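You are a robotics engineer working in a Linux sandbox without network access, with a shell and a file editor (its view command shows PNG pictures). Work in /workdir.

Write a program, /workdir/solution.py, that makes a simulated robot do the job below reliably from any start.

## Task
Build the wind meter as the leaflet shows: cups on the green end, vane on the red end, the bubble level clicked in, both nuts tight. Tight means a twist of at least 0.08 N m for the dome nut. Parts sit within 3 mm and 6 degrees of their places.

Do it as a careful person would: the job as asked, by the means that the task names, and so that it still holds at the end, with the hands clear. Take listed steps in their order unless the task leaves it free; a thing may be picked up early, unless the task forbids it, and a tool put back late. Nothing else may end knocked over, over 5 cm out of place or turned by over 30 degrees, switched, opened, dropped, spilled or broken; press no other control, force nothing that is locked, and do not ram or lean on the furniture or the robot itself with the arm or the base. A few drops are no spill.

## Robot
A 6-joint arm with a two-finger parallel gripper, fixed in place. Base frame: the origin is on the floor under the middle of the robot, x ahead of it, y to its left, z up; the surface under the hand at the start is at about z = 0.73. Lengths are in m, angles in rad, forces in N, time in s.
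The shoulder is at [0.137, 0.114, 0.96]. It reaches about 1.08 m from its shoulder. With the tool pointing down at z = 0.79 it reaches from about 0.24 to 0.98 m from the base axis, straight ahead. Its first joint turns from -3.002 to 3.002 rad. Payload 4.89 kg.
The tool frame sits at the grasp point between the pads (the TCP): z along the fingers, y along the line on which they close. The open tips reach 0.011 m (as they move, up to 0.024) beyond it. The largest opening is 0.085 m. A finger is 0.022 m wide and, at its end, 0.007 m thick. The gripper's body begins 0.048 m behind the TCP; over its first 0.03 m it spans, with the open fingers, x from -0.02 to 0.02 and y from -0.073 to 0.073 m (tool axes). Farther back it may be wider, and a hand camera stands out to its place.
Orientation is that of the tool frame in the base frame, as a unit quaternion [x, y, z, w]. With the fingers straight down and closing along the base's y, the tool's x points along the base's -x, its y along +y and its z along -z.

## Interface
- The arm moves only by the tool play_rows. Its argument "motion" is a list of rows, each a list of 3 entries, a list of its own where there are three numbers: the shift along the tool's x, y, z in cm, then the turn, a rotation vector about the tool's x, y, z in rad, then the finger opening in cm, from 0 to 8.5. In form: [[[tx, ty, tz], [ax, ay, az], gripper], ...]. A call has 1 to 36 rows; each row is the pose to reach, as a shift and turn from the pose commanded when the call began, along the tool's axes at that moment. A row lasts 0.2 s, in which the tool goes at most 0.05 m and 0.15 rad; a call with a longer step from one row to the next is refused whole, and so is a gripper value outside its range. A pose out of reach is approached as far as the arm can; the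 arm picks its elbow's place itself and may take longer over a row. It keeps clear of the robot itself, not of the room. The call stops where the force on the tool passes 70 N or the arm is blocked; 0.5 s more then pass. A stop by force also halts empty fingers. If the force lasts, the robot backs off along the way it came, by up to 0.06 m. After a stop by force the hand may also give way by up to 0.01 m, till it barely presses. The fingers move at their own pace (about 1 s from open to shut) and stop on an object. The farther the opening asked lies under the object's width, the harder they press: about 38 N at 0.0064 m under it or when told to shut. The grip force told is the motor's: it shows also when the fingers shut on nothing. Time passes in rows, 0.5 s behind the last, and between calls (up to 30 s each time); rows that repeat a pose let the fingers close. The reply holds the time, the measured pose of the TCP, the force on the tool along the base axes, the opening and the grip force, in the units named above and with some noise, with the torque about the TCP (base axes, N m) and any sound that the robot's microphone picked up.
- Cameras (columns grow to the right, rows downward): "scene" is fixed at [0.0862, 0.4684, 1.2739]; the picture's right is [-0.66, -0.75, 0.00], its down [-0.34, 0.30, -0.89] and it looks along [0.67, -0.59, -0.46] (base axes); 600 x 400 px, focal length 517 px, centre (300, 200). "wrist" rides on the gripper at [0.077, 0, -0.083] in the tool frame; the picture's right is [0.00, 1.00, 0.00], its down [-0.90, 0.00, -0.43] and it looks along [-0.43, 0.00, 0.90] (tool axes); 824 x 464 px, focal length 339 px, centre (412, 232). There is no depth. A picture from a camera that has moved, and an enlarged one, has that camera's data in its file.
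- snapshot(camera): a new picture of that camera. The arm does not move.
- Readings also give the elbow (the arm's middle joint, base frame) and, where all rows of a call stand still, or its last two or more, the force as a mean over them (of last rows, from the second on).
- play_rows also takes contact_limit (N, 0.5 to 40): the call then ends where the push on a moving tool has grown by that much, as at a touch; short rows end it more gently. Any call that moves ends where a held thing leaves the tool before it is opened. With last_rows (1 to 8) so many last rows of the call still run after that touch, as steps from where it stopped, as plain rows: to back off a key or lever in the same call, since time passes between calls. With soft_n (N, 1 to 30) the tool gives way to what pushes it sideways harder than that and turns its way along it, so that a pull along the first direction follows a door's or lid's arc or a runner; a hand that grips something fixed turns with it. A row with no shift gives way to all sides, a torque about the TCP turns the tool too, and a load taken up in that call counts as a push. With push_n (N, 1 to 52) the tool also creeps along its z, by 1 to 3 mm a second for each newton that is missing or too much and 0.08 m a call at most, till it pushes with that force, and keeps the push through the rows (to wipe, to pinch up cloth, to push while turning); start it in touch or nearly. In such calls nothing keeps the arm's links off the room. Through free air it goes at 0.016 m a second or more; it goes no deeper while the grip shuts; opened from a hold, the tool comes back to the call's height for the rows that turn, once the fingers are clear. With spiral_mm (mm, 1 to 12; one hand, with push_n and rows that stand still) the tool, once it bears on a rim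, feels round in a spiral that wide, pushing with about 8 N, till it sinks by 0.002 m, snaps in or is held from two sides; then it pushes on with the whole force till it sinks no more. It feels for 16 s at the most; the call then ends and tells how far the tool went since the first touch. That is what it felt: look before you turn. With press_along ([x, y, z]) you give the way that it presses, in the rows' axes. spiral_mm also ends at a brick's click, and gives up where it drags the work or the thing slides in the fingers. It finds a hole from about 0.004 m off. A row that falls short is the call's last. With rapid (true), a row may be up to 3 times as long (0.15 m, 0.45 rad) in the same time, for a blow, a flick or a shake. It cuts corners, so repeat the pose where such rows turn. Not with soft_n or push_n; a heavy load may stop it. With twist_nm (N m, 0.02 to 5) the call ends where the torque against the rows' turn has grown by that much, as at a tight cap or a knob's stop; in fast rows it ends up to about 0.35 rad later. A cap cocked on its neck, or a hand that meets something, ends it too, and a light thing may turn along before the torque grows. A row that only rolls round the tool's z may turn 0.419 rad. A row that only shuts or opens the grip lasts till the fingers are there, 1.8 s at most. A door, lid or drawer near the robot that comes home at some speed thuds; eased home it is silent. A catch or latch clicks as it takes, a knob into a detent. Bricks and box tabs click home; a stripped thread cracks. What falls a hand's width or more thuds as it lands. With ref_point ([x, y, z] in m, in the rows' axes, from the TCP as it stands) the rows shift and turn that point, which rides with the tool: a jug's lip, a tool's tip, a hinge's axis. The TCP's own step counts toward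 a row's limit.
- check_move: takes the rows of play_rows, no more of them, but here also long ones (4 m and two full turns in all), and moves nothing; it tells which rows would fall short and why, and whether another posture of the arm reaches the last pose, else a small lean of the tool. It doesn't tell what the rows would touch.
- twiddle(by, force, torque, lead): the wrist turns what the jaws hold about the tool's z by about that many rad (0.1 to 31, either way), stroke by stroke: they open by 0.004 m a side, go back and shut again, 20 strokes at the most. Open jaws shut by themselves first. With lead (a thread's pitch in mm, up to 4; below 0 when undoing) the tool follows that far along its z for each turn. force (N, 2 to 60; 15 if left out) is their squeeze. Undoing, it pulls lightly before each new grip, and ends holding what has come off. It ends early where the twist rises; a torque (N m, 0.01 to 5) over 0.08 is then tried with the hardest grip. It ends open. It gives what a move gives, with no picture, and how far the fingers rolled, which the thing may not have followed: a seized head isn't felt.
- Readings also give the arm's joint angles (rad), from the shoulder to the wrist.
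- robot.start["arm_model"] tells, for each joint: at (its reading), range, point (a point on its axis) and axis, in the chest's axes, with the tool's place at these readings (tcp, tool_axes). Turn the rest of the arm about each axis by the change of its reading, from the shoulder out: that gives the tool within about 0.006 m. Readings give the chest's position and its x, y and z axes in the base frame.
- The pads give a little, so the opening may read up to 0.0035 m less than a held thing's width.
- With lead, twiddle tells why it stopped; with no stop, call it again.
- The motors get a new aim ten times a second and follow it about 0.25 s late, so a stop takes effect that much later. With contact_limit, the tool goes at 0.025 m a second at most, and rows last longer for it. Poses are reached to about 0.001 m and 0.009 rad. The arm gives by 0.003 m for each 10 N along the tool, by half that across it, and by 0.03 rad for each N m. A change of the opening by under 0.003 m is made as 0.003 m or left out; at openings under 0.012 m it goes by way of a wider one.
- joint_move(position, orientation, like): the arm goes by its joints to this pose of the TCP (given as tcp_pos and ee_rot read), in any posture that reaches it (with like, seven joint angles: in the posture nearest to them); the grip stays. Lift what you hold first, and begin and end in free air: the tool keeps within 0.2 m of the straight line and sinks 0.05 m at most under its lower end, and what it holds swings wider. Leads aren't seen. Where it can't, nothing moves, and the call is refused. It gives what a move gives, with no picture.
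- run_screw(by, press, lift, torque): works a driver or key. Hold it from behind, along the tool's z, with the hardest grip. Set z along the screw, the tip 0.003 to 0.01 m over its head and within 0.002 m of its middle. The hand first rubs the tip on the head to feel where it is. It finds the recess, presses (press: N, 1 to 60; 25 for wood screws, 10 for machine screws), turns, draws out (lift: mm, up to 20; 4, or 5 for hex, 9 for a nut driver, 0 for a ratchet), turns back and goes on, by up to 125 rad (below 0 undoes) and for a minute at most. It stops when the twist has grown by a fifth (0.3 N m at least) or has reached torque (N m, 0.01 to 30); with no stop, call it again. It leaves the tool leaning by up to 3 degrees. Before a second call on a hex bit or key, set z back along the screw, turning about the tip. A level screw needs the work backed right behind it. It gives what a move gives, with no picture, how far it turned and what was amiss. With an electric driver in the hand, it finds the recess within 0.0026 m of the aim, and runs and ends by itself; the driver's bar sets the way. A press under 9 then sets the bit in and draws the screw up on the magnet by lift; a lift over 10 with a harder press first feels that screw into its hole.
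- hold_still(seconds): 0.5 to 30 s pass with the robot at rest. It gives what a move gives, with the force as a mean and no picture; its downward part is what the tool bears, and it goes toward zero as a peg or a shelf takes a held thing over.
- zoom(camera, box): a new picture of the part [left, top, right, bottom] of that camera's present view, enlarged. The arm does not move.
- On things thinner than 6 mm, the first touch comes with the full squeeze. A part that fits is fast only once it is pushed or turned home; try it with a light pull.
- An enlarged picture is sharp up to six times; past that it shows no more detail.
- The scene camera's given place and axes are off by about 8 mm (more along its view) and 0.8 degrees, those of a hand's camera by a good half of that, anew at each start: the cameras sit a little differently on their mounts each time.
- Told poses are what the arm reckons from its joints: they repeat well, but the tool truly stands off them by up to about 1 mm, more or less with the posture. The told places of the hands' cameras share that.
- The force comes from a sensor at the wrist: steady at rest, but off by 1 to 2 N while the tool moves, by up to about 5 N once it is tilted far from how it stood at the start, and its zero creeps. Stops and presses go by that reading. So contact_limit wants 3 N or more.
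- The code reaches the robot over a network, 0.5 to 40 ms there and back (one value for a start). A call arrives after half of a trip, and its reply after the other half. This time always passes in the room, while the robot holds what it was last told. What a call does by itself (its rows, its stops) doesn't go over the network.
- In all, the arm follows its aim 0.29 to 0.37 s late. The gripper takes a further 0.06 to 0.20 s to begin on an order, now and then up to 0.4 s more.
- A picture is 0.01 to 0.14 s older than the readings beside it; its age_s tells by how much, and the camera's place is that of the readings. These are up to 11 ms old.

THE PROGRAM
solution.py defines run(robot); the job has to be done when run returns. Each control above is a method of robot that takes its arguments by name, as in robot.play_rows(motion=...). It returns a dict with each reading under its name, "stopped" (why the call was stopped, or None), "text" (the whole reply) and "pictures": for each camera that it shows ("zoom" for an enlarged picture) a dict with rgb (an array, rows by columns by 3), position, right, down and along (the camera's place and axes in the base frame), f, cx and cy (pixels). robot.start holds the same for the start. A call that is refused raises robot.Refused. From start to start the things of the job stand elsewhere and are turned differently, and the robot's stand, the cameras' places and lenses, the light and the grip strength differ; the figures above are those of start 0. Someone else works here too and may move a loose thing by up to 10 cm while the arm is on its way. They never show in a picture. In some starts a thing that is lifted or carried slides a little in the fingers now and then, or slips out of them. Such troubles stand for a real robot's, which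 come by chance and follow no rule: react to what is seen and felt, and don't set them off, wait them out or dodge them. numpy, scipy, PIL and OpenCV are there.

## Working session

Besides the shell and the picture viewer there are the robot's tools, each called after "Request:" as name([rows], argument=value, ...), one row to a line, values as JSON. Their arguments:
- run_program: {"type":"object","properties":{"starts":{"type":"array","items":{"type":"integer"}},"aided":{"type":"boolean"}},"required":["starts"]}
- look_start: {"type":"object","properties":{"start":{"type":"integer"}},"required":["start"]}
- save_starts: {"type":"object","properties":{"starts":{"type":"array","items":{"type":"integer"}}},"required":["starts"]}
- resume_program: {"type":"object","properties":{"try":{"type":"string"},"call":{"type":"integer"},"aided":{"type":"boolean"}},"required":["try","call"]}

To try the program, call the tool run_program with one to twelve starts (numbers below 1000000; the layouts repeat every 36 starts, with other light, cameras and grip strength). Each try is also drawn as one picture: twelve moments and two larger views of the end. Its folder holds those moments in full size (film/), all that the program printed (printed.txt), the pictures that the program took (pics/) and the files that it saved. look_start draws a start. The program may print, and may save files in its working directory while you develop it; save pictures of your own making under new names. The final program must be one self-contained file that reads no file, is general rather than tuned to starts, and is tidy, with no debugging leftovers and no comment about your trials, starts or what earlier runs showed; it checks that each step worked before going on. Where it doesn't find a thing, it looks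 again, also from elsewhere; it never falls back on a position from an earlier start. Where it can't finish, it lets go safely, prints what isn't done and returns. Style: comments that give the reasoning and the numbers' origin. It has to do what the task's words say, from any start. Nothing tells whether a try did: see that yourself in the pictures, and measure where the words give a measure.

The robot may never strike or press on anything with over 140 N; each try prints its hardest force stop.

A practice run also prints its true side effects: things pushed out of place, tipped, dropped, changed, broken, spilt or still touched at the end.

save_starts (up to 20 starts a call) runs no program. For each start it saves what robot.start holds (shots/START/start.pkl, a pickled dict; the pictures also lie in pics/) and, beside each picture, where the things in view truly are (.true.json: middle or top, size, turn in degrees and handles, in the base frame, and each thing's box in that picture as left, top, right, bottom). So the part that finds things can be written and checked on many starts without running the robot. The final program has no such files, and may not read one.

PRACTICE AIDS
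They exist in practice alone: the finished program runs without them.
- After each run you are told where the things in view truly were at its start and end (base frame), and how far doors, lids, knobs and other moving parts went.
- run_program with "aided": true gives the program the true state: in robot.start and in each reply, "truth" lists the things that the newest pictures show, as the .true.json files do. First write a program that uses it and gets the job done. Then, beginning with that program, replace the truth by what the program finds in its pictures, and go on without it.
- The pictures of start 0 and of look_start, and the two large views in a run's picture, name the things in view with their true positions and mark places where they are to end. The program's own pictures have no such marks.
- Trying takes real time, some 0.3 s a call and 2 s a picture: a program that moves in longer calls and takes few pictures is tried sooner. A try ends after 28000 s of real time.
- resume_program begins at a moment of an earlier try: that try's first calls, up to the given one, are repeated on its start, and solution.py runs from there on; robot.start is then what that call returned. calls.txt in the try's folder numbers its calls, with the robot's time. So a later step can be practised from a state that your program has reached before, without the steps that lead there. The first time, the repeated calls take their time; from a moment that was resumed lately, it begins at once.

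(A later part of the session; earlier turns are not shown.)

```bash
cd /workdir/dev; cat p5_find.py p6_bench.py
```

```text
# ----------------------------------------------------------------------------------------
# Finding things: colours propose places, edges confirm them
# ----------------------------------------------------------------------------------------

# Pictures are scaled until the mat reads MAT_COLOUR, which takes out light and colour cast.
# A colour is then the logarithm of red/green, blue/green and green, each with its spread.
MAT_COLOUR = np.array([100, 145, 115])
COLOURS = {
    "white": ((-0.07, -0.11, 5.35), (0.12, 0.12, 0.28)),
    "cream": ((-0.05, -0.17, 5.3), (0.12, 0.09, 0.35)),
    "pale": ((-0.06, -0.13, 5.0), (0.14, 0.14, 0.7)),
    "neutral": ((-0.06, -0.1, 4.8), (0.16, 0.16, 2.0)),
    "grey": ((-0.10, -0.05, 5.03), (0.1, 0.1, 0.22)),
    "slate": ((-0.09, -0.04, 4.4), (0.12, 0.12, 0.4)),
    "black": ((-0.07, -0.05, 3.9), (0.25, 0.25, 0.55)),
    "green": ((-0.62, -0.47, 4.97), (0.45, 0.19, 0.5)),
    "red": ((0.65, -0.12, 4.5), (0.45, 0.2, 0.6)),
    "gold": ((0.12, -1.0, 4.6), (0.22, 0.4, 0.6)),
    "lime": ((-0.14, -0.75, 5.38), (0.15, 0.4, 0.3)),
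}


def patch(x_from, x_to, y_half, y_middle=0):
    x, y = np.meshgrid(np.arange(x_from, x_to + 0.1), np.arange(-y_half, y_half + 0.1) + y_middle)
    return np.c_[x.ravel(), y.ravel()]


def ring(inner, outer, x=0, y=0):
    points = patch(-outer, outer, outer)
    return points[(length(points) >= inner) & (length(points) <= outer)] + (x, y)


def border(x_from, x_to, y_half):
    """A band 3 to 9 mm outside a rectangle."""
    points = patch(x_from - 9, x_to + 9, y_half + 9)
    return points[(points[:, 0] < x_from - 3) | (points[:, 0] > x_to + 3) | (np.abs(points[:, 1]) > y_half + 3)]


def disc_marks(colour, height, radius, inner=4):
    return [(1, colour, height, ring(inner, radius - 1)), (-0.6, colour, height, ring(radius + 3, radius + 8))]


def rack_marks(depth, half):
    return [(0.5, "cream", 23, patch(-11, 11, half - 2)), (0.5, "cream", 5, patch(20, depth - 2, half - 2)),
            (-1, "cream", 5, border(-21, depth, half))]


def cup_marks(bowl, height):
    """A cup from above, with its bowl covering the given spots."""
    inside = np.r_[bowl, patch(-59, -18, 2)]
    around = patch(-70, 30, 32)
    gap = cKDTree(inside).query(around)[0]
    return [(0.5, "black", height, bowl), (0.5, "black", height, patch(-59, -22, 2)),
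            (-0.8, "black", height, around[(gap > 5) & (gap < 10)])]


# How each thing looks from above: (weight, colour, height over the mat, spots), in mm.
MARKS = {
    CROSS_ARM: [(0.5, "white", 50, patch(-92, 92, 11)), (-0.4, "white", 50, np.r_[patch(-92, 92, 3, 22), patch(-92, 92, 3, -22)]),
                (0.3, "slate", 13, ring(30, 47)), (0.1, "green", 50, ring(5, 17, -115)),
                (0.1, "red", 50, ring(5, 17, 115)), (0.1, "red", 50, patch(48, 75, 1))],
    CUP_RACK: rack_marks(70, 78),
    VANE_RACK: rack_marks(78, 55),
    LEAFLET: [(1, "white", -5, patch(1, 9, 205)), (-1, "white", -5, patch(-12, -4, 205)),
              (-0.3, "white", -5, np.r_[patch(0, 8, 8, 226), patch(0, 8, 8, -226)])],
    LEVEL: disc_marks("lime", 12, 10),
    SPEED_SENSOR: disc_marks("green", 8, 13),
    DIRECTION_SENSOR: disc_marks("red", 8, 13),
    TALL_HOUSING: [(1, "white", 50, ring(5, 13)), (-0.4, "white", 50, ring(22, 26)), (-0.3, "white", 47, ring(0, 2))],
    SHORT_HOUSING: [(1, "white", 28, ring(5, 13)), (-0.4, "white", 28, ring(22, 26)), (-0.3, "white", 25, ring(0, 2))],
    BEARING: [(0.5, "neutral", 17, ring(0, 9)), (0.5, "pale", 4, ring(8, 13)), (-0.8, "neutral", 4, ring(19, 24))],
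    CUP_HUB: disc_marks("black", 16, 21),
    VANE_HUB: disc_marks("grey", 16, 21),
    NUT: disc_marks("gold", 9, 12, inner=0),
    POINTER: [(0.5, "red", 28, patch(-3, 24, 2)), (0.5, "gold", 28, patch(28, 50, 4))],
    TAIL: [(0.5, "red", 28, patch(-3, 36, 2)), (0.5, "red", 34, patch(40, 96, 1)),
           (-0.5, "red", 28, np.r_[patch(-3, 30, 2, 11), patch(-3, 30, 2, -11), patch(-16, -10, 6)])],
}
DISC = ring(0, 18)
CUP_MARKS = [cup_marks(DISC, 13), cup_marks(DISC[DISC[:, 1] < 2], 22), cup_marks(DISC[DISC[:, 1] > -2], 16)]


def greenish(rgb):
    red, green, blue = np.moveaxis(cv2.GaussianBlur(rgb, (0, 0), 1) + 4.0, -1, 0)
    return (green > 1.08 * red) & (green > 1.04 * blue) & (green > 45)


def find_mat(views):
    """The mat's place, with x pointing away from the robot, or None."""
    points = []
    for view in views:
        mask = cv2.morphologyEx(greenish(view.rgb).astype(np.uint8), cv2.MORPH_OPEN, np.ones((5, 5)))
        _, labels, sizes, _ = cv2.connectedComponentsWithStats(mask)
        if len(sizes) > 1 and sizes[1:, 4].max() > 3000:
            largest = labels == 1 + sizes[1:, 4].argmax()
            points.append(view.on_plane(np.argwhere(largest)[::7, ::-1], MAT_TOP)[:, :2])
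    if not points:
        return None
    middle, sides, angle = cv2.minAreaRect(np.concatenate(points).astype(np.float32))
    forward = level_way(angle * DEG + (np.pi / 2 if sides[0] > sides[1] else 0))
    return shift([*middle, MAT_TOP]) @ turn(heading(forward * np.sign(forward[:2] @ middle)) * Z)


class Plan:
    """Views laid onto level planes round a place, as maps of where each colour lies."""

    CELL = 2 * MM

    def __init__(self, views, place, half, mat_colour, covering=()):
        self.views, self.place, self.maps = views, place, {}
        x, y = np.meshgrid(*(np.arange(-h, h, self.CELL) for h in half))
        self.cells = np.stack([x, y, 0 * x], -1)
        self.features, self.free = [], []
        for view in views:
            logs = np.log(view.rgb * (MAT_COLOUR / mat_colour) + 10).astype(np.float32)
            self.features.append(np.stack([logs[..., 0] - logs[..., 1], logs[..., 2] - logs[..., 1],
                                           np.maximum(logs[..., 1], COLOURS["black"][0][2])], -1))
            pixels = np.stack(np.meshgrid(*(np.linspace(5, n - 6, n // 8) for n in view.size)), -1)
            free = cv2.erode(view.shows(view.on_plane(pixels, MAT_TOP)).astype(np.float32), np.ones((3, 3)))
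            covered = np.zeros(view.size[::-1], np.uint8)
            for thing in covering:
                for pixel in np.clip(view.project(thing.points), -99, 9999).astype(int):
                    cv2.circle(covered, pixel, 3, 1, -1)
            self.free.append(cv2.resize(free, view.size) * (1 - covered))

    def map(self, colour, height):
        if (colour, height) not in self.maps:
            points = apply(self.place, self.cells + height * MM * Z)
            middle, width = np.array(COLOURS[colour], np.float32)
            total, weights = 0.0, 1e-3
            for view, features, free in zip(self.views, self.features, self.free):
                pixels = view.project(points).astype(np.float32)
                likeness = 1 / (1 + length((features - middle) / width) ** 4)
                # Views from straight above count most: they hide least and smear least.
                weight = cv2.remap(free, pixels, None, cv2.INTER_LINEAR) * unit(view.eye - points)[..., 2] ** 6
                total += weight * cv2.remap(cv2.blur(likeness, (3, 3)), pixels, None, cv2.INTER_LINEAR)
                weights += weight
            self.maps[colour, height] = (total / weights).astype(np.float32)
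        return self.maps[colour, height]

    def search(self, marks, count, yaws=(0.0,), apart=20 * MM):
        """The places where the marks fit best, each with a score of up to about 1."""
        heat = np.zeros((len(yaws),) + self.cells.shape[:2], np.float32)
        for layer, yaw in zip(heat, yaws):
            for weight, colour, height, spots in marks:
                cells = np.round(spots @ turn(yaw * Z)[:2, :2].T * MM / self.CELL).astype(int)
                half = np.abs(cells).max(0)
                kernel = np.zeros(2 * half[::-1] + 1, np.float32)
                np.add.at(kernel, tuple((cells + half).T[::-1]), weight / len(cells))
                layer += cv2.filter2D(self.map(colour, height), -1, kernel, borderType=cv2.BORDER_CONSTANT)
        best, found = heat.max(0), []
        for _ in range(count):
            cell = np.unravel_index(best.argmax(), best.shape)
            yaw = yaws[heat[:, cell[0], cell[1]].argmax()]
            found.append((best[cell], self.place @ shift(self.cells[cell]) @ turn(yaw * Z)))
            best[length(self.cells - self.cells[cell]) < apart] = -1
        return found


def locate(views, shape, place, reach, turns=0.0, rise=0.1):
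    """Find an upright thing within reach and turns of a place, and within rise mm of its height."""
    grain = max(min(reach / 5, (shape.high - shape.low)[:2].max() / 16), 0.5 * MM)
    places = spread(place, (shift, X, reach, grain), (shift, Y, reach, grain),
                    (turn, Z, turns, min(2 * grain / shape.size, 6 * DEG)))
    place = places[rate_places(views, shape, places, grain).argmax()]
    return fit(views, shape, place, slack([3, 3, rise], [0.01, 0.01, 3 if turns else 0.01]), max(1.2 * MM, grain))


class Thing:
    def __init__(self, shape, place):
        self.shape, self.place = shape, place

    @property
    def points(self):
        return apply(self.place, self.shape.skin)

    @property
    def middle(self):
        return apply(self.place, self.shape.middle)

    def overlaps(self, other):
        """Whether a good part of it lies over or under another thing that is not its rack."""
        if self.shape in (CUP, TAIL, POINTER) and other.shape in (CUP_RACK, VANE_RACK):
            return False
        points = other.points
        gaps = cKDTree(points[points[:, 2] < MAT_TOP + 0.1, :2]).query(self.points[:, :2])[0]
        return np.mean(gaps < 3 * MM) > 0.6


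def lying(shape, roll):
    """A part with a peg as it lies on both its ends, with the middle of its bulk over the origin."""
    place, bulk = turn(roll * X), BOWL if shape is CUP else shape.middle[0] * X
    for _ in range(3):
        heights = apply(place, shape.skin)[:, 2]
        peg_end, far_end = heights[shape.skin[:, 0] < 5 * MM].min(), heights[shape.skin[:, 0] > 30 * MM].min()
        place = turn((far_end - peg_end) / BOWL[0] * Y) @ place
    return shift([*-apply(place, bulk)[:2], -apply(place, shape.skin)[:, 2].min()]) @ place


ALL_ROUND = np.arange(0, 360, 5) * DEG
STEM_HEIGHT = 26.5 * MM     # of a part that stands in its rack
ORIGIN_HEIGHT = {BEARING: 11 * MM, TAIL: STEM_HEIGHT, POINTER: STEM_HEIGHT, LEAFLET: TABLE_TOP - MAT_TOP}
CUP_ATTITUDES = [lying(CUP, roll * DEG) for roll in range(0, 360, 20)] + [shift(STEM_HEIGHT * Z - BOWL)]


def locate_cup(views, spot, reach, turns, rise=0.0):
    """Find a cup whose bowl is near a level spot and whose stem runs along the spot's x."""
    grain = reach / 4
    spots = spread(spot, (shift, X, reach, grain), (shift, Y, reach, grain), (shift, Z, rise, grain),
                   (turn, Z, turns, grain / BOWL[0]))
    best = []
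    for attitude in CUP_ATTITUDES:
        rates = rate_places(views, CUP, spots @ attitude, grain)
        best.append((rates.max(), spots[rates.argmax()] @ attitude))
    best.sort(key=lambda entry: -entry[0])
    return max((fit(views, CUP, place, slack(3, [12, 6, 6]), 2 * grain) for _, place in best[:3]), key=lambda f: f[1])


def proposals(plan, shape, count, known):
    """Things of one shape that the plan may show where nothing known stands, each with a score."""
    is_round = shape.size < 0.08 and shape is not POINTER
    if shape is CUP:
        found = sorted((f for marks in CUP_MARKS for f in plan.search(marks, count + 3, ALL_ROUND)), key=lambda f: -f[0])
        found = [f for k, f in enumerate(found) if all(length(f[1][:3, 3] - g[1][:3, 3]) > 15 * MM for g in found[:k])]
    elif shape is LEAFLET:
        found = plan.search(MARKS[shape], 1, np.arange(-8, 8.1) * DEG)
    else:
        found = plan.search(MARKS[shape], count + (10 if is_round else 2), (0.0,) if is_round else ALL_ROUND)
    turns = {CUP_HUB: 60 * DEG, VANE_HUB: np.pi}.get(shape, 0.0 if is_round else 4 * DEG)
    result = []
    for score, place in found:
        thing = Thing(shape, place @ (CUP_ATTITUDES[4] if shape is CUP else shift(ORIGIN_HEIGHT.get(shape, 0) * Z)))
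        if score < max(0.15, 0.4 * found[0][0]) or any(thing.overlaps(other) for other in known):
            continue
        # The two views that look most nearly down on it each have their own say.
        views = sorted((v for v in plan.views if v.shows(thing.middle)), key=lambda v: unit(thing.middle - v.eye)[2])[:2]
        if shape is LEAFLET:
            fits = [(thing.place, 1.0)]
        elif shape is CUP:
            fits = [locate_cup([view], place, 6 * MM, 8 * DEG) for view in views[:1]]
        else:
            fits = [locate([view], shape, thing.place, 6 * MM, turns) for view in views]
        if fits:
            result.append((min(1, score + 0.2) * np.mean([met for _, met in fits]), Thing(shape, fits[0][0])))
    return result


def take_stock(plan, shapes, known):
    """Find the listed things, as far as the plan shows them. The surest claims to a place win."""
    claims = [claim for shape in dict.fromkeys(shapes) for claim in proposals(plan, shape, shapes.count(shape), known)]
    wanted, found = list(shapes), []
    for score, thing in sorted(claims, key=lambda claim: -claim[0]):
        thing.score = score
        if score > 0.28 and thing.shape in wanted and not any(thing.overlaps(o) or o.overlaps(thing) for o in found):
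            wanted.remove(thing.shape)
            found.append(thing)
    take_stock.claims = claims
    return found


def calibrate(sightings, noise):
    """The camera's correction that makes the lines of sight to fixed points meet.

    sightings holds, for each point, pairs of a view and where that view alone sees the point.
    """
    def misses(values):
        correction = shift(values[:3]) @ turn(values[3:6])
        result = [values[:3] / (5 * MM, 5 * MM, 12 * MM), values[3:6] / 0.01]     # as far as a mount may be off
        for point, seen in zip(values[6:].reshape(-1, 3), sightings):
            result.append([(point[2] - seen[0][1][2]) / MM])
            result += [np.cross(unit(apply(inverse(view.camera), found)),
                                apply(inverse(view.told @ correction), point)) / noise for view, found in seen]
        return np.concatenate(result)

    guess = np.concatenate([np.zeros(6)] + [seen[0][1] for seen in sightings])
    values = least_squares(misses, guess, x_scale=MM).x
    values = least_squares(misses, values, x_scale=MM, loss="soft_l1", f_scale=2).x
    return shift(values[:3]) @ turn(values[3:6]), noise * np.sqrt(np.mean(misses(values)[6:] ** 2))
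# ----------------------------------------------------------------------------------------
# The bench: what stands where, and moves and looks that keep clear of it
# ----------------------------------------------------------------------------------------

WIDE_BERTH = 12 * MM    # kept from all things on the way
LINK_RADIUS = 62 * MM   # of the wrist and the forearm
OPEN = 85 * MM


def is_sideways(hand):
    """A hand that points nearly level is reached with the wrist turned over."""
    return hand[2, 2] > -0.4


def hand_gap(hand, opening, points):
    """The least distance from the hand to the points, up to 30 mm."""
    low, high = hand_boxes(opening)
    points = apply(inverse(hand), points)
    points = points[((points > low.min(0) - 30 * MM) & (points < high.max(0) + 30 * MM)).all(1), None]
    return length(np.maximum(np.maximum(low - points, points - high), 0)).min(initial=30 * MM)


class Space:
    """The room that some things leave to the hand and to what it holds."""

    def __init__(self, arm, things, held=None):
        self.arm = arm
        self.points = np.concatenate([thing.points for thing in things] + [[(0, 0, -1.0)]])
        self.tree = cKDTree(self.points)
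        self.held = None if held is None else held.points[::3]

    def gap(self, hand, opening, flipped=False, floor=MAT_TOP):
        """The least distance to a thing or the floor, up to 30 mm; -1 for a pose out of reach."""
        joints = self.arm.solve(hand, flipped)
        if joints is None:
            return -1.0
        links = self.arm.forward(joints)[1]
        low, high = hand_boxes(opening)
        upward = hand[2, :3]
        gaps = [30 * MM, self.tree.query(links, distance_upper_bound=0.1)[0].min() - LINK_RADIUS,
                links[:, 2].min() - LINK_RADIUS - MAT_TOP,
                hand[2, 3] + np.minimum(low * upward, high * upward).sum(1).min() - floor]
        gaps.append(hand_gap(hand, opening, self.points))
        if self.held is not None:
            held = apply(hand, self.held)
            gaps += [self.tree.query(held, distance_upper_bound=30 * MM)[0].min(), held[:, 2].min() - floor]
        return min(gaps)

    def hides(self, hand, eye, point):
        """Whether something stands in the line of sight, short of the point's last 25 mm."""
        line = along_lines([eye], [point + 25 * MM * unit(eye - point)], 4 * MM)[0]
        trees = [self.tree] + ([] if self.held is None else [cKDTree(apply(hand, self.held))])
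        return any(tree.query(line, distance_upper_bound=0.01)[0].min() < 8 * MM for tree in trees)


class Bench:
    def __init__(self, robot):
        self.arm = Arm(robot)
        self.eye = Eye(self.arm)
        self.things = []
        self.held = None    # a thing whose place is in the tool frame
        self.mat = find_mat([View(robot.start["pictures"]["scene"])])
        self.mat_colour = None

    def all(self, shape):
        return [thing for thing in self.things if thing.shape is shape]

    def space(self, *spared, loaded=True):
        return Space(self.arm, [t for t in self.things if t not in spared], self.held if loaded else None)

    # Moving

    def lifted(self, place, height, flipped):
        """The pose at a height over a place, drawn in toward the robot as far as the reach asks."""
        inward = unit((self.arm.base - place[:3, 3]) * (1, 1, 0))
        for drawn in np.arange(0, 0.3, 0.01):
            above = shift(max(height - place[2, 3], 0) * Z + drawn * inward) @ place
            if self.arm.solve(above, flipped) is not None:
                return above
        return place

    def route(self, goal, opening):
        """The lowest way to a pose that keeps its berth. The joints turn evenly between its corners."""
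        arm, space = self.arm, self.space()
        start, flipped = arm.aim, arm.flipped
        ends = [(place, max(space.gap(place, opening, flipped), 0)) for place in (start, goal)]
        for berth, back, height in itertools.product((WIDE_BERTH, 4 * MM), (0, 0.06), (0, 0.84, 0.88, 0.92, 0.96, 1.0, 1.06)):
            first, last = (place @ shift(-back * Z) for place in (start, goal))
            corners = [first, self.lifted(first, height, flipped), self.lifted(last, height, flipped), last, goal]
            joints = [arm.joints] + [arm.solve(place, flipped) for place in corners]
            if any(angles is None for angles in joints):
                continue
            path = []
            for first, last in zip(joints, joints[1:]):
                # No part of the hand moves by more than 20 mm from one trial to the next.
                count = int(np.abs(last - first) @ (0.9, 0.9, 0.5, 0.3, 0.25, 0.1) / (20 * MM) + 0.8)
                path += [arm.forward(first + (last - first) * (k + 1) / count)[0] for k in range(count)]
            # Close to its ends the way may be as tight as they are.
            if all(space.gap(place, opening, flipped) >= min(
                    [berth] + [gap - 1.5 * MM + 0.1 * length(place[:3, 3] - end[:3, 3]) for end, gap in ends])
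                   for place in path[:-1]):
                return thinned(start, path[:-1] + [goal])
        raise Trouble("there is no free way for the arm")

    def go(self, goal, opening=None, flipped=False):
        arm = self.arm
        if flipped != arm.flipped:
            self.flip(goal, flipped)
        opening = arm.opening if opening is None else opening
        path = self.route(goal, arm.width if self.held else opening)
        stopped = arm.move(*path, opening=opening, rest=2)
        if stopped:
            raise Trouble(f"the arm was stopped on its way: {stopped}")
        arm.settle(goal, 2 * MM)

    def flip(self, goal, flipped):
        """Turn the wrist over, high above the near side of the mat.

        Only the last joint but one moves, by 50 degrees, through the stretch where it is straight.
        """
        arm = self.arm
        spot = arm.base + 0.62 * level_way(heading(goal[:3, 3] - arm.base)) + 0.06 * Z
        joints = arm.solve(shift(spot) @ pointing_down(arm.bearing(spot)))
        joints[3:] = joints[3] - 45 * DEG, (25 if flipped else -25) * DEG, np.clip(arm.joints[5], -2, 2)
        self.go(arm.forward(joints)[0], flipped=arm.flipped)
        joints[4] *= -1
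        stopped = arm.swing(arm.forward(joints)[0], joints)
        if stopped or arm.flipped != flipped:
            raise Trouble(f"the wrist did not turn over: {stopped}")

    # Looking

    def viewpoint(self, spared, points, stands, unlike=(), flipped=False):
        """The first of the stands that is free and sees the points, from a side not yet seen."""
        space, sight, middle = self.space(), self.space(*spared), points.mean(0)
        for hand in stands:
            eye = apply(hand, self.eye.mount[:3, 3])
            if (all(unit(eye - middle) @ unit(view.eye - middle) < np.cos(22 * DEG) for view in unlike)
                    and self.eye.takes_in(hand, points) and space.gap(hand, self.arm.width, flipped) >= WIDE_BERTH
                    and not sight.hides(hand, eye, middle)):
                return hand
        return None

    def stands(self, point, near, slant, distance, across):
        """Poses for a look at a point; first those near a pose, at the slant and square to across."""
        if is_sideways(near):
            axis = unit(np.cross(Z, near[:3, 2]))
            hands = [turn(yaw * Z) @ turn(dip * axis) @ near
                     for yaw in np.arange(-60, 61, 20) * DEG for dip in np.arange(15, 61, 15) * DEG]
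        else:
            hands = [pointing_down(heading(np.cross(near[:3, 1], Z)) + yaw, lean)
                     for yaw in np.arange(-180, 180, 30) * DEG for lean in np.arange(-45, 46, 15) * DEG]
        found = []
        for hand in hands:
            turned = length(turn_vector(inverse(near) @ hand))
            for off_axis, back in itertools.product((0, 11 * DEG, 20 * DEG), (0, 0.03, 0.07, 0.13, 0.2)):
                stand = self.eye.stand(point, distance + back, hand, off_axis)
                sight = unit(apply(stand, self.eye.mount[:3, 3]) - point)
                found.append((length(stand[:3, 3] - near[:3, 3]) + 0.12 * turned + back
                              + 0.4 * abs(np.arccos(sight[2]) - slant) + abs(sight @ across), stand))
        return [hand for _, hand in sorted(found, key=lambda entry: entry[0])]

    def look_at(self, things, points, near, slant=0.0, unlike=(), across=np.zeros(3), distance=0.15):
        """An enlarged picture of points on the given things, with the wrist in the posture of near."""
        middle, flipped = (points.min(0) + points.max(0)) / 2, is_sideways(near)
        hand = self.viewpoint(things, points, self.stands(middle, near, slant, distance, across), unlike, flipped)
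        if hand is None:
            raise Trouble(f"there is no place to look at the {things[0].shape.name} from")
        self.go(hand, flipped=flipped)
        return self.look(points)

    def free_spots(self, part):
        """Spots on the mat with room for a part and the fingers, the roomiest of the near ones first."""
        spots = apply(self.mat, np.insert(patch(-6, 2, 14), 2, 0, 1) * 25 * MM)
        room = cKDTree(self.space(part).points[:, :2]).query(spots[:, :2])[0] - part.shape.size / 2
        merit = np.minimum(room, 0.04) - 0.05 * length(spots - self.arm.base)
        return [spots[k] for k in np.argsort(-merit)[:5] if room[k] > 5 * MM]

    def look(self, points):
        view = self.eye.look(points, 10 * MM)
        view.covers = self.all(CUP_RACK) + self.all(VANE_RACK)
        return view

    def overview(self, slant=0.0):
        """Six pictures that cover the mat and its verge, each from about 0.38 m."""
        views, size = [], self.eye.size
        yaw = heading(self.mat[:3, 0])
        for forward, sideways in ((-0.1, -0.28), (-0.1, 0), (-0.1, 0.28), (0.11, 0.28), (0.11, 0), (0.11, -0.28)):
            point = apply(self.mat, (forward, sideways, 0))
            stands = (self.eye.stand(point, 0.38, pointing_down(yaw, lean), 12 * DEG)
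                      for lean in slant + np.arange(0, 45, 4) * DEG)
            hand = next((hand for hand in stands if self.arm.solve(hand) is not None), None)
            if hand is not None:
                self.go(hand, None if self.held else OPEN)
                # The box leaves out the bottom third, which the fingers fill.
                views.append(self.eye.zoom(np.r_[size * (1 / 6, 0), size * (5 / 6, 2 / 3)]))
        return views

    def plan_of(self, views, covering=()):
        return Plan(views, self.mat, MAT_HALF + 0.11, self.mat_colour, covering)

    def first_survey(self):
        """Find the mat and the cross arm, and square the camera up roughly on the latter."""
        if self.mat is None:
            self.mat = shift(self.arm.place[:3, 3] * (1.4, 1.4, 0) + MAT_TOP * Z) @ turn(heading(self.arm.place[:3, 3]) * Z)
        for _ in range(3):
            views, guess = self.overview(), self.mat
            self.mat = find_mat(views)
            if self.mat is None:
                raise Trouble("the mat is not in sight")
            if length(self.mat[:3, 3] - guess[:3, 3]) < 0.05 and length(turn_vector(inverse(guess) @ self.mat)) < 0.15:
                break
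        self.mat_colour = np.median(np.concatenate([view.rgb[greenish(view.rgb)] for view in views]), 0)
        rough = self.plan_of(views).search(MARKS[CROSS_ARM], 1, ALL_ROUND)[0][1]
        sightings = [[], [], []]
        for view in views:
            if view.shows(apply(rough, CROSS_ARM.skin)).mean() > 0.35:
                place = locate([view], CROSS_ARM, rough, 20 * MM, 4 * DEG)[0]
                place, met = locate([view], CROSS_ARM, place, 4 * MM, 2 * DEG)
                for seen, end in zip(sightings, (GREEN, SAME, RED)):
                    point = apply(place @ end, BEAM_TOP * Z)
                    if met > 0.35 and view.shows(point):
                        seen.append((view, point))
        if any(sightings):
            self.correct(calibrate([seen for seen in sightings if seen], 0.5 * MM)[0], views)
        return views

    def correct(self, correction, views):
        self.eye.correction = correction
        for view in views:
            view.camera = view.told @ correction

    def calibrate_on(self, bearing, views):
        """Find the camera's true place from looks at a bearing, whose seal shows sharply from all sides."""
        point, seen, hands = apply(bearing.place, 6 * MM * Z), [], []
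        yaw = self.arm.bearing(point)
        for turned, lean, off_axis, aside, distance in (
                (0, 0, 10, 0, 0.24), (0, 25, 0, 0, 0.14), (0, -25, 25, 0, 0.14), (-80, 0, 10, 28, 0.15),
                (-150, -10, 22, 0, 0.14), (-80, 20, 5, -25, 0.16), (80, 20, 5, 25, 0.16), (80, 0, 10, -28, 0.15)):
            stands = (self.eye.stand(point, distance + back, pointing_down(yaw + (turned + veer) * DEG, lean * DEG),
                                     off_axis * DEG, aside * DEG)
                      for back in (0, 0.03, 0.07, 0.12) for veer in (0, 25, -25))
            hand = self.viewpoint([bearing], point[None], stands)
            if hand is None:
                continue
            self.go(hand)
            view = self.eye.look(point, 25 * MM)
            hands.append((view.hand, self.arm.offset))
            place = locate([view], BEARING, bearing.place, 14 * MM)[0]
            place = locate([view], BEARING, place, 2.5 * MM)[0]
            place, met = fit([view], BEARING, place, slack(8, 0.01))
            if met > 0.45:
                # Only the line of sight counts, so the point is put back on the known height.
                seen.append((view, view.on_plane(view.project(apply(place, 6 * MM * Z)), point[2])))
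        if len(seen) < 5:
            return False
        correction, residue = calibrate([seen], 0.15 * MM)
        print("   calibration", show(correction), round(residue * 1e3, 2))    #DEV
        if residue > 0.5 * MM:
            return False
        self.correct(correction, views)
        self.eye.centre_on_tool(hands)
        return True


def thinned(start, path):
    """Leave out as many of the poses as the length of a row allows."""
    kept = [start]
    for place, following in zip(path, path[1:]):
        step = inverse(kept[-1]) @ following
        bent = unit(place[:3, 3] - kept[-1][:3, 3]) @ unit(following[:3, 3] - place[:3, 3]) < 0.9
        if bent or length(step[:3, 3]) > ROW_SHIFT or length(turn_vector(step)) > ROW_TURN:
            kept.append(place)
    return kept[1:] + path[-1:]
```

```bash
cd /workdir/dev; cat p7_hand.py d_dev.py e7.py t15.py t16.py
```

```text
# ----------------------------------------------------------------------------------------
# Handling: taking parts, checking them in the hand, pushing them home, putting them down
# ----------------------------------------------------------------------------------------

FIXTURES = [CROSS_ARM, CUP_RACK, VANE_RACK, LEAFLET]
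PARTS = [LEVEL, SPEED_SENSOR, DIRECTION_SENSOR, TALL_HOUSING, SHORT_HOUSING, BEARING, BEARING,
         CUP_HUB, VANE_HUB, CUP, CUP, CUP, TAIL, POINTER, NUT, NUT]
HUBS = (CUP_HUB, VANE_HUB)
PEGGED = (CUP, TAIL, POINTER)

# How a round part is held, in mm: its width there, and how far the tips stay over its underside.
HOLDS = {LEVEL: (20, 5.5), SPEED_SENSOR: (27, 1.8), DIRECTION_SENSOR: (27, 1.8), TALL_HOUSING: (27, 25),
         SHORT_HOUSING: (38, 3), BEARING: (18.8, 0), CUP_HUB: (42, 3), VANE_HUB: (42, 3), NUT: (24, 2.5)}
PLAY = 10 * MM      # the fingers open this much wider than a part
SQUEEZE = 7 * MM    # and shut this much narrower, which gives their full force
YAWS = np.arange(-180, 180, 15) * DEG
LEANS = np.array([0, 10, -10, 20, -20, 30, -30, 40, -40]) * DEG
# Where to try next when a part catches. Bores and sockets take a miss of about 0.7 mm.
ASIDE = [np.zeros(3)] + [radius * MM * level_way((first + angle) * DEG)
                         for radius, first in ((0.8, 0), (1.4, 45), (2.0, 0)) for angle in (0, 180, 90, 270)]


class Grip:
    """The hand's pose in a part's frame, the part's width there, and how unwelcome the grip is.

    With a roll, the pads come at a stem askew and roll it square as they shut.
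    """

    def __init__(self, hand, width, cost, roll=0.0):
        self.hand, self.width, self.cost, self.roll = hand, width, cost, turn(roll * X)

    def on(self, part):
        return part.place @ self.roll @ self.hand


def pads_on(height, yaw, lean, width, low_corner=12 * MM):
    """The hand with the lowest point of its tips at a height. Leaning, it holds near that corner."""
    along = low_corner * np.sin(np.clip(lean, -30 * DEG, 30 * DEG))
    height += (PAD_HALF - abs(along)) * abs(np.sin(lean))
    return shift(height * Z) @ pointing_down(yaw, lean) @ shift([-along, 0, -tip_reach(width)])


def round_grips(shape, leans=LEANS):
    width, tips = np.array(HOLDS[shape]) * MM
    return [Grip(pads_on(tips, yaw, lean, width), width, 6 * abs(lean)) for lean in leans for yaw in YAWS]


def stem_grips(shape):
    """Grips with the pads flat on the stem. At yaw 0 the camera is on the peg's side and sees it.

    A part that stands in its rack or hub is held just outside the peg's head, with the tips
    level with the stem's underside. One that lies is held from the side, outside the hub's rim.
    """
    width, middle = 2 * STEM_HALF, (13 if shape is POINTER else 16) * MM
    grips = [Grip(shift(middle * X) @ pads_on(-2.3 * MM, yaw, 0, width), width, yaw + 12 * abs(roll), roll)
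             for yaw in (0, np.pi) for roll in LEANS[:5]]
    return grips + [Grip(shift((middle + 6 * MM) * X) @ turn(side * X) @ pads_on(-depth, yaw, lean, width, 0), width,
                         2 + yaw + 12 * abs(roll) + 3 * abs(lean) + (5 * MM - depth) / MM, roll)
                    for side in (-90 * DEG, 90 * DEG) for roll in LEANS[:5] for lean in 1.2 * LEANS[:7]
                    for depth in (5 * MM, 3 * MM) for yaw in (0, np.pi)]


def squared(place):
    """A stem's place in the tool frame once the pads have shut on it: flat between them, and centred."""
    face = place[:3, 1 + (abs(place[1, 2]) > abs(place[1, 1]))]
    normal = np.cross(face * np.sign(face[1]), Y)
    pivot = apply(place, -(place[0, 3] / place[0, 0]) * X)
    return shift(pivot * (1, 0, 1)) @ turn(unit(normal) * np.arcsin(length(normal))) @ shift(-pivot) @ place


def way_out(hand):
    """The most nearly upward way that runs along the pads."""
    return unit(Z - hand[2, 1] * hand[:3, 1])


class Hands(Bench):
    def __init__(self, robot):
        super().__init__(robot)
        self.down = Z   # which way was down, in the tool frame, when the held part was taken

    def merit(self, space, hand, width, travel, floor=0.0):
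        """The room, in mm up to 5, for the open hand on its way in, less a little for an awkward wrist."""
        flipped = is_sideways(hand)
        joints = self.arm.solve(hand, flipped)
        # The last 1.5 mm are gone by feel, so a touch there does no harm.
        room = -1 if joints is None else min(
            space.gap(shift(height * (Z if flipped else way_out(hand))) @ hand, width + PLAY, flipped, floor)
            for height in (1.5 * MM, travel / 2, travel + 15 * MM))
        if room < 0.5 * MM:
            return -np.inf
        return min(room / MM, 5) - 0.5 * abs(joints[5]) - 3 * flipped * abs(np.cos(joints[4]))

    def choose_grip(self, part, grips, seats, travel, spared=()):
        """The grip and the number of the seat that leave most room at both ends of the carry, or None.

        seats holds pairs of a place for the part and how unwelcome that is. The spared things
        do not count there.
        """
        stands = [t for t in self.all(BEARING_STAND) if length((t.middle - part.middle)[:2]) < 8 * MM]
        here, there = self.space(part, *stands, loaded=False), self.space(part, *spared, loaded=False)
        floor = part.points[:, 2].min() if part.shape in PEGGED else 0
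        known, best = {}, (-np.inf, None)

        def at_seat(hand, width):
            key = tuple(np.round(hand[:3].ravel(), 4) + 0.0)
            if key not in known:
                known[key] = self.merit(there, hand, width, travel)
            return known[key]

        for grip in sorted(grips, key=lambda g: g.cost):
            if 10 - grip.cost < best[0]:
                break
            hand = grip.on(part)
            if hand[2, 2] > -0.6:
                continue
            total = self.merit(here, hand, grip.width, 30 * MM, floor) - grip.cost
            if total == -np.inf or total + 5 < best[0] or hand_gap(hand, grip.width + 7 * MM, part.points) < 0.5 * MM:
                continue
            merits = [total + at_seat(seat @ grip.hand, grip.width) - cost for seat, cost in seats]
            if max(merits, default=-np.inf) > best[0]:
                best = max(merits), (grip, int(np.argmax(merits)))
        if best[1]: print("   grip", round(best[0], 1), show(best[1][0].hand), best[1][1])    #DEV
        return best[1]

    def choose_seat(self, seats, travel, spared=()):
        """The number of the seat that leaves most room to the hand, as it holds the part."""
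        space = self.space(*spared, loaded=False)
        merits = [self.merit(space, self.hand_for(seat), self.arm.width, travel) for seat in seats]
        if max(merits) == -np.inf:
            raise Trouble(f"there is no room to put the {self.held.shape.name} in its place")
        return int(np.argmax(merits))

    def inspect(self, part, tilts=None):
        """Fix a part's place by two close looks from different sides."""
        shape, place, views = part.shape, part.place, []
        near = shift(part.middle + 70 * MM * Z) @ pointing_down(self.arm.bearing(part.middle))
        if shape in PEGGED:
            for slant in (0, 40 * DEG):
                points = np.r_[part.points + 8 * MM, part.points - 8 * MM]
                views.append(self.look_at([part], points, near, slant, views, 0.5 * slant * place[:3, 0], 0.16))
            # Only a socket holds such a part upright, and that holds it true.
            if place[2, 2] > 0.9:
                place = shift(place[:3, 3]) @ turn(heading(place[:3, 0]) * Z)
                place, met = search(views, shape, place, slack(4, tilts or [0.3, 1, 4]))
            else:
                place, met = max((search(views, shape, place @ turn(roll * X), slack(4, [12, 5, 4]))
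                                  for roll in np.array([0, -25, 25]) * DEG), key=lambda found: found[1])
        else:
            turns = 10 * DEG if shape in HUBS else 0.0
            for slant in (0, 30 * DEG):
                views.append(self.look_at([part], apply(place, shape.skin), near, slant, views))
                place, met = locate(views[-1:], shape, place, 5 * MM, turns)
                if met < 0.3:
                    break
            place, met = fit(views, shape, place, slack([3, 3, 2], [0.01, 0.01, 3 if turns else 0.01]))
        print("   seen", shape.name, round(met, 2), show(place), "moved", show(inverse(part.place) @ place)); tile("seen", views, shape, place)    #DEV
        if met < 0.4:
            raise Trouble(f"the {shape.name} is not where it was")
        part.place = place

    def take(self, part, grip):
        arm, hand, shape = self.arm, grip.on(part), part.shape
        above = shift(30 * MM * way_out(hand)) @ hand
        self.go(above, grip.width + PLAY)
        arm.move(blend(hand, above, 0.5), step=15 * MM)
        if arm.feel(hand[:3, 3] - arm.aim[:3, 3], step=2.5 * MM):
            if arm.place[2, 3] > hand[2, 3] + 2.5 * MM:
                arm.move(above)
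                raise Trouble(f"the fingers met something at the {shape.name}")
            arm.move(raised(arm.place, 1 * MM))
        arm.grip(grip.width - SQUEEZE)
        print("   took", round(arm.width * 1e3, 1), arm.force, show(inverse(hand) @ arm.place))    #DEV
        if not grip.width - 3.5 * MM < arm.width < grip.width + (1.2 if shape in PEGGED else 2.5) * MM:
            arm.grip(grip.width + PLAY)
            arm.move(above)
            raise Trouble(f"the fingers missed the {shape.name}")
        view = self.look_in_hand(shape, part.place)
        if shape in PEGGED:
            part.place = squared(inverse(view.hand) @ part.place)
        else:
            # The part still stands on its ground, so its height is sure and one look tells the rest.
            place, met = locate([view], shape, part.place, 2.5 * MM, 2 * DEG * (shape in HUBS))
            print("   gripped", round(met, 2), show(inverse(part.place) @ place)); tile("gripped", [view], shape, place)    #DEV
            part.place = inverse(view.hand) @ place
        self.things.remove(part)
        self.held, self.down, arm.loaded = part, -arm.place[2, :3], True
        dump_held(self, view, "standing")    #DEV
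        arm.move(above, step=10 * MM)

    def look_in_hand(self, shape, place):
        """A picture of a part between the fingers, or of its peg alone where that faces the camera."""
        peg_shows = shape in PEGGED and place[:3, 0] @ self.arm.place[:3, 0] < 0
        return self.look(apply(place, shape.skin[shape.skin[:, 0] < 5 * MM] if peg_shows else shape.skin))

    def check_held(self):
        """See whether the part has moved between the fingers.

        One picture tells little along its line of sight. So the part is taken to have slid
        downward and turned between the pads, and that only where it fits clearly better.
        """
        arm, part = self.arm, self.held
        if not arm.holding:
            raise Trouble(f"the {part.shape.name} is not in the hand")
        view = self.look_in_hand(part.shape, arm.place @ part.place)
        dump_held(self, view, "carried")    #DEV
        pivot = apply(part.place, -part.place[0, 3] / part.place[0, 0] * X) if part.shape in PEGGED else part.middle
        frame = shift(pivot) @ turn(np.cross(Z, self.down))
        shape, frame = assembled("held", [(part.shape, inverse(frame) @ part.place)]), view.hand @ frame
        stayed, met = fit([view], shape, frame, slack([0.03, 0.3, 0.3], [0.02, 0.2, 0.02]))
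        places = spread(stayed, (shift, Z, 6 * MM, 0.4 * MM), (turn, Y, 16 * DEG, 2 * DEG))
        moved = places[rate_places([view], shape, places, 0.4 * MM).argmax()]
        moved, better = fit([view], shape, moved, slack([0.05, 0.1, 1], [0.02, 1.5, 0.02]), 0.8 * MM)
        print("   in hand", round(met, 2), show(inverse(frame) @ stayed), round(better, 2), show(inverse(frame) @ moved), round(arm.width * 1e3, 1))    #DEV
        tile("held %.2f" % met, [view], shape, stayed)    #DEV
        if better > met + 0.2: print("   SLID"); tile("slid %.2f" % better, [view], shape, moved)    #DEV
        part.place = inverse(view.hand) @ (moved if better > met + 0.2 else stayed) @ inverse(frame) @ view.hand @ part.place

    def hand_for(self, place):
        return place @ inverse(self.held.place)

    def let_go(self, height):
        """Open the fingers and draw them away from the part, to a height over it. Gives the part."""
        arm, part = self.arm, self.held
        part.place = arm.place @ part.place
        self.things.append(part)
        self.held, arm.loaded = None, False
        arm.grip(max(arm.opening, min(arm.width + PLAY, OPEN)))
        if is_sideways(arm.aim):
            arm.move(arm.aim @ shift(-25 * MM * Z), step=10 * MM)
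        self.rise(height)
        return part

    def rise(self, height):
        """Go up. The robot halts once on the way if it takes the parting for a lost hold."""
        goal = raised(self.arm.aim, height)
        if self.arm.move(goal, step=20 * MM):
            self.arm.move(goal, step=20 * MM)

    def spare_places(self, part):
        """Ways for a part to rest at a free spot of the mat."""
        attitudes = [lying(part.shape, roll * DEG) for roll in (-90, 90)] if part.shape in PEGGED else [SAME]
        return [shift(spot) @ turn(yaw * Z) @ attitude
                for spot in self.free_spots(part) for yaw in YAWS[::2] for attitude in attitudes]

    def set_down(self, place):
        self.go(self.hand_for(raised(place, 25 * MM)))
        self.check_held()
        self.arm.move(self.hand_for(raised(place, 12 * MM)))
        self.arm.feel(-20 * MM * Z, step=1.5 * MM)
        self.let_go(45 * MM)

    def lay_nearer(self, part):
        """Take a part in whatever way there is, and lay it where any grip is open."""
        places = self.spare_places(part)
        grips = stem_grips(part.shape) if part.shape in PEGGED else round_grips(part.shape)
        choice = self.choose_grip(part, grips, [(place, 0) for place in places], 10 * MM)
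        if choice is not None:
            self.take(part, choice[0])
            self.set_down(places[choice[1]])
        return choice is not None

    def plan_pick(self, parts, grips, seats, travel, spared=()):
        """The first of the parts that can be taken to a seat, its grip and the seat's number."""
        for again in (False, True):
            for part in parts:
                if again and not self.lay_nearer(part):
                    continue
                self.inspect(part)
                choice = self.choose_grip(part, grips, seats, travel, spared)
                if choice is not None:
                    return part, *choice
        raise Trouble(f"there is no room to take the {parts[0].shape.name}")

    def lower(self, seat, stages, near):
        """Lower the held part by feel until it is near its seat; where it catches, try just beside.

        stages holds heights over the seat, each with the length of the rows that lead to it.
        """
        arm, hand = self.arm, self.hand_for(seat)
        for aside in ASIDE:
            if any(aside):
                arm.move(shift(aside) @ raised(hand, height + 2 * MM), rest=1)
            for level, step in stages:
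                way = hand[2, 3] + level - arm.aim[2, 3]
                if way < -step and arm.feel(way * Z, step=step):
                    break
            height = arm.place[2, 3] - hand[2, 3]
            print("   lowered", show(inverse(seat) @ arm.place @ self.held.place), arm.force)    #DEV
            if height < near and arm.holding:
                return
        self.rise(max(stages[0][0] - height, 0) + 20 * MM)
        raise Trouble(f"the {self.held.shape.name} does not go into its place")


# ---- development harness ----
import pickle, time, os, re, traceback
np.set_printoptions(precision=2, suppress=True, linewidth=200)
def show(T): return np.r_[T[:3,3]*1e3,Rotation.from_matrix(T[:3,:3]).as_euler('ZYX',degrees=True)].round(1)
class Cap(BaseException): pass
MAXCALLS=1500; MAXWALL=4500; T0=time.monotonic()
class Spy:
    def __init__(s,r): s._r=r; s.start=r.start; s.Refused=r.Refused; s.n=0; s.clock=0
    def __getattr__(s,k):
        f=getattr(s._r,k)
        def g(**kw):
            if s.n>MAXCALLS or time.monotonic()-T0>MAXWALL: print('CAP REACHED'); raise Cap()
            s.n+=1; r=f(**kw); s.clock=r.get('clock',s.clock)
            extra=[l for l in r['text'].split('\n') if l.strip() and not re.match(r'\s*(clock|tcp_pos|ee_rot|ft_|grip_w|grasp_f|joint angles|elbow|chest|mean force|zoom|picture|joints allow)',l)]
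            extra=[l for l in extra if not l.startswith('stops so far')]
            if extra and k!='zoom' and VERBOSE: print('      [%d %s]'%(s.n,k),re.sub('the force on the tool changed.*?tool got','CONTACT',' | '.join(extra))[:300])
            return r
        return g
VERBOSE=True
_print=print; LOG=[]
def print(*a,**k):
    if not LOG: LOG.append(open('log.txt','w'))
    _print(*a,file=LOG[0],flush=True)
TILES=[0]
def tile(label,views,shape,place,size=330):
    TILES[0]+=1; print('      tile',TILES[0],label)
    for i,v in enumerate(views):
        im=(255*(v.rgb/255.)**.65).astype(np.uint8); uv=v.project(apply(place,v.outline(shape,place,400)[0]))
        a=v.project(apply(place,shape.skin)); lo,hi=np.maximum(a.min(0),0),np.minimum(a.max(0),v.size); c=(lo+hi)/2; k=size/((hi-lo).max()*1.25+10)
        M=np.array([[-k,0,size/2+k*c[0]],[0,-k,size/2+k*c[1]]]); im=cv2.warpAffine(im,M,(size,size),flags=cv2.INTER_CUBIC)
        for x,y in np.round(uv@M[:,:2].T+M[:,2]).astype(int):
            if 0<=x<size and 0<=y<size: im[y,x]=(255,0,255)
        cv2.putText(im,'%d %s'%(TILES[0],label),(2,12),0,.42,(255,255,0)); cv2.imwrite('t%03d_%d.jpg'%(TILES[0],i),im[...,::-1],[1,93])

def dump_held(job,v,kind):
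    pickle.dump(dict(png=cv2.imencode('.png',v.rgb)[1],told=v.told,camera=v.camera,hand=v.hand,opening=v.opening,focal=v.focal,centre=v.centre,
        name=job.held.shape.name,place=job.held.place,down=job.down,kind=kind),open('held_%04d.pkl'%job.arm.robot.n,'wb'))
def save_state(job):
    """pickles the job without reference to its classes"""
    seen={}
    def enc(o):
        if isinstance(o,Shape): return ('#shape',o.name)
        if isinstance(o,Spy): return ('#robot',)
        if type(o).__name__ in globals() and type(o) is globals()[type(o).__name__] and hasattr(o,'__dict__'):
            if id(o) in seen: return ('#ref',id(o))
            seen[id(o)]=1; return ('#obj',id(o),type(o).__name__,{k:enc(v) for k,v in o.__dict__.items() if not callable(v) or isinstance(v,Spy)})
        if isinstance(o,list): return [enc(v) for v in o]
        if isinstance(o,tuple): return ('#tuple',[enc(v) for v in o])
        if isinstance(o,dict): return ('#dict',[(enc(k),enc(v)) for k,v in o.items()])
        return o
    pickle.dump(enc(job),open('state_%d.pkl'%job.arm.robot.n,'wb'))
def load_state(f,spy):
    seen={}; shapes={v.name:v for v in list(globals().values()) if isinstance(v,Shape)}
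    def dec(o):
        if isinstance(o,list): return [dec(v) for v in o]
        if isinstance(o,tuple):
            if o[0]=='#shape': return shapes[o[1]]
            if o[0]=='#robot': return spy
            if o[0]=='#ref': return seen[o[1]]
            if o[0]=='#tuple': return tuple(dec(v) for v in o[1])
            if o[0]=='#dict': return {dec(k):dec(v) for k,v in o[1]}
            x=seen[o[1]]=object.__new__(globals()[o[2]])
            for k,v in o[3].items(): setattr(x,k,dec(v))
            return x
        return o
    spy.n=int(re.findall(r'state_(\d+)',f)[0]); return dec(pickle.load(open(f,'rb')))
def resume_state(spy,pattern):
    import glob
    best=None
    for f in glob.glob('/workdir/runs/'+pattern):
        job=load_state(f,spy); d=length(job.arm.place[:3,3]-spy.start['tcp_pos'])
        if best is None or d<best[0]: best=(d,f)
    print('resumed',best); return load_state(best[1],spy)

def run(robot):
    spy=Spy(robot)
    if RESUME: job=resume_state(spy,RESUME)
    else: job=Job(spy); job.k=0
    steps=job.steps()
    try:
        while job.k<len(steps):
            print('##',job.k,steps[job.k][0],'call',spy.n,'t',spy.clock,'wall',round(time.monotonic()-T0)); job.arm.told=''; save_state(job)
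            job.attempt(*steps[job.k][1:]); job.k+=1
        print('## done call',spy.n,'t',spy.clock); job.arm.told=''; save_state(job)
        job.look_at([job.cross_arm]+job.fitted,job.cross_arm.points,job.over(job.green),50*DEG,distance=.3)
    except Trouble as e: print('GAVE UP',e); _print('GAVE UP',job.k,e)
    except Cap: _print('CAP'); return
    except Exception: print(traceback.format_exc()); _print('CRASH'); return
    try: job.withdraw()
    except Exception: print(traceback.format_exc())
RESUME=None
"""offline smoke test of the planning: perfect robot, stubbed vision"""
exec(open('/workdir/dev/tl.py').read())
import re,traceback,builtins
VERB='-v' in sys.argv
def print(*a,**k):
    if VERB or str(a[0]).startswith(('==','Trouble','   bring','   turned','!!')): builtins.print(*[x for x in a],**k)
def tile(*a,**k): pass
def dump_held(*a): pass
def locate(views,shape,place,*a,**k): return place,.9
def fit(views,shape,place,*a,**k): return place,.9
search=fit
def rate_places(views,shape,places,*a,**k):
    r=np.zeros(len(places)); r[len(places)//2 if shape is not NUT else 7]=1; return r
class Fake:
    class Refused(Exception): pass
    def __init__(s,n):
        s.start=start_of(n); s.P=pose(Rotation.from_quat(s.start['ee_rot']).as_matrix(),s.start['tcp_pos']); s.flip=False; s.w=.085; s.cmd=.085; s.n=0; s.t=0; s.pics=0
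        s.mount=inverse(s.P)@told_camera(s.start['pictures']['wrist']); s.j=np.array(s.start['joint angles']); s.tw=0
    def reply(s,**k):
        s.n+=1
        return dict(dict(tcp_pos=s.P[:3,3].copy(),ee_rot=Rotation.from_matrix(s.P[:3,:3]).as_quat(),ft_force=[0,0,0],grip_width=s.w,text='snap',stopped=None),**{'joint angles':s.j},**k)
    def setp(s,P):
        s.P=P; j=s.arm.solve(P,s.flip)
        if j is None: print('!! out of reach',show(P),s.flip)
        else:
            if np.abs(j-s.j[s.arm.real]).max()>1 and not s.jump: print('!! joint jump',j,s.j[s.arm.real])
            s.j=s.j.copy(); s.j[s.arm.real]=j
        s.jump=False
    jump=False
    def play_rows(s,motion,**k):
        P0=s.P; last=SAME; assert len(motion)<=36
        for t,a,g in motion:
            M=pose(turn(a)[:3,:3],np.array(t)/100); d=inverse(last)@M; last=M
            assert length(d[:3,3])<=.05 and length(turn_vector(d))<=.15,show(d); assert 0<=g<=8.5
            s.setp(P0@M); s.t+=.2
        g/=100; s.t+=.6
        if abs(g-s.cmd)>1e-6:
            s.w=max(g+.007,.006)-(.001 if g==0 else 0) if g<s.cmd and length(last[:3,3])<1e-6 else g; s.cmd=g
        return s.reply()
    def zoom(s,camera,box):
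        C=s.P@s.mount; s.pics+=1; s.n+=1
        return dict(pictures=dict(zoom=dict(rgb=np.zeros((20,30,3),np.uint8),position=C[:3,3],right=C[:3,0],down=C[:3,1],along=C[:3,2],f=339,cx=15,cy=10)))
    def joint_move(s,position,orientation,like):
        s.flip=like[s.arm.real[4]]<0; s.jump=True; s.setp(pose(Rotation.from_quat(orientation).as_matrix(),position)); return s.reply()
    def twiddle(s,**k):
        s.tw+=1; s.w=s.cmd=.032; return s.reply(**{'fingers rolled':19,'stopped':None if s.tw%2 else 'twist'})
for n in [int(a) for a in sys.argv[1:] if a[0]!='-']:
    rb=Fake(n); job=Job(rb); rb.arm=job.arm; cor,job.mat,things=pickle.load(open(f'/tmp/k{n}.pkl','rb'))
    job.things=[Thing(SH[a],b) for a,b in things]
    job.things += [Thing(BEARING_STAND, raised(t.place, -ORIGIN_HEIGHT[BEARING])) for t in job.all(BEARING)]
    for end in job.ends: end.tip = apply(job.cross_arm.place @ end.offset, end.top * Z)
    job.survey_again=lambda s=0: job.overview(s)
    job.overview(); t0=time.time(); print('==',n,[round(np.degrees(np.arctan2(t.place[2,1],t.place[2,2]))) for t in job.all(CUP)])
    try:
        for st in job.steps()[1:]:
            t1=time.time(); job.attempt(*st[1:]); print('#',st[0],rb.n,round(rb.t),round(time.time()-t1,1))
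            if time.time()-t1>15: print('!! slow',st[0],round(time.time()-t1))
        job.withdraw()
    except Exception: print('!!',st[0],traceback.format_exc()[-700:])
    print('== calls',rb.n,'pics',rb.pics,'t',round(rb.t),'cpu',round(time.time()-t0))
exec(open('/workdir/dev/t15.py').read().split("for n in [int")[0])
import builtins; P=builtins.print
tiles=[]
for n in [int(a) for a in sys.argv[1:] if a[0]!='-']:
    rb=Fake(n); job=Job(rb); rb.arm=job.arm; cor,job.mat,things=pickle.load(open(f'/tmp/k{n}.pkl','rb'))
    job.things=[Thing(SH[a],b) for a,b in things]; vs=overview(n)
    for v in vs: v.camera=v.told@cor
    job.things=[t for t in job.things if t.shape in FIXTURES or t.shape in PEGGED]
    for c in job.all(CUP):
        here=job.space(c,loaded=False); floor=c.points[:,2].min(); out=[]
        for g in stem_grips(CUP):
            h=g.on(c)
            if h[2,2]>-.6: continue
            gaps=[here.gap(shift(k*way_out(h))@h,g.width+PLAY,False,floor) for k in (.0015,.015,.045)]
            out.append((min(min(gaps),hand_gap(h,g.width+7*MM,c.points))*1e3,g.cost,hand_gap(h,g.width+7*MM,c.points)*1e3,np.array(gaps)*1e3))
        ok=[o for o in out if o[0]>.5]
        P(n,show(c.place),'feasible',len(ok),'of',len(out),'cheapest',sorted(ok or out,key=lambda o:o[1])[0])
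    c=job.all(CUP_RACK)[0]; v=min(vs,key=lambda v:unit(c.middle-v.eye)[2])
    tiles.append(draw(v,[(t.shape,t.place) for t in job.all(CUP)+[c] if length(t.middle-c.middle)<.13],size=380))
grid(tiles,5,'/tmp/m.png')
```

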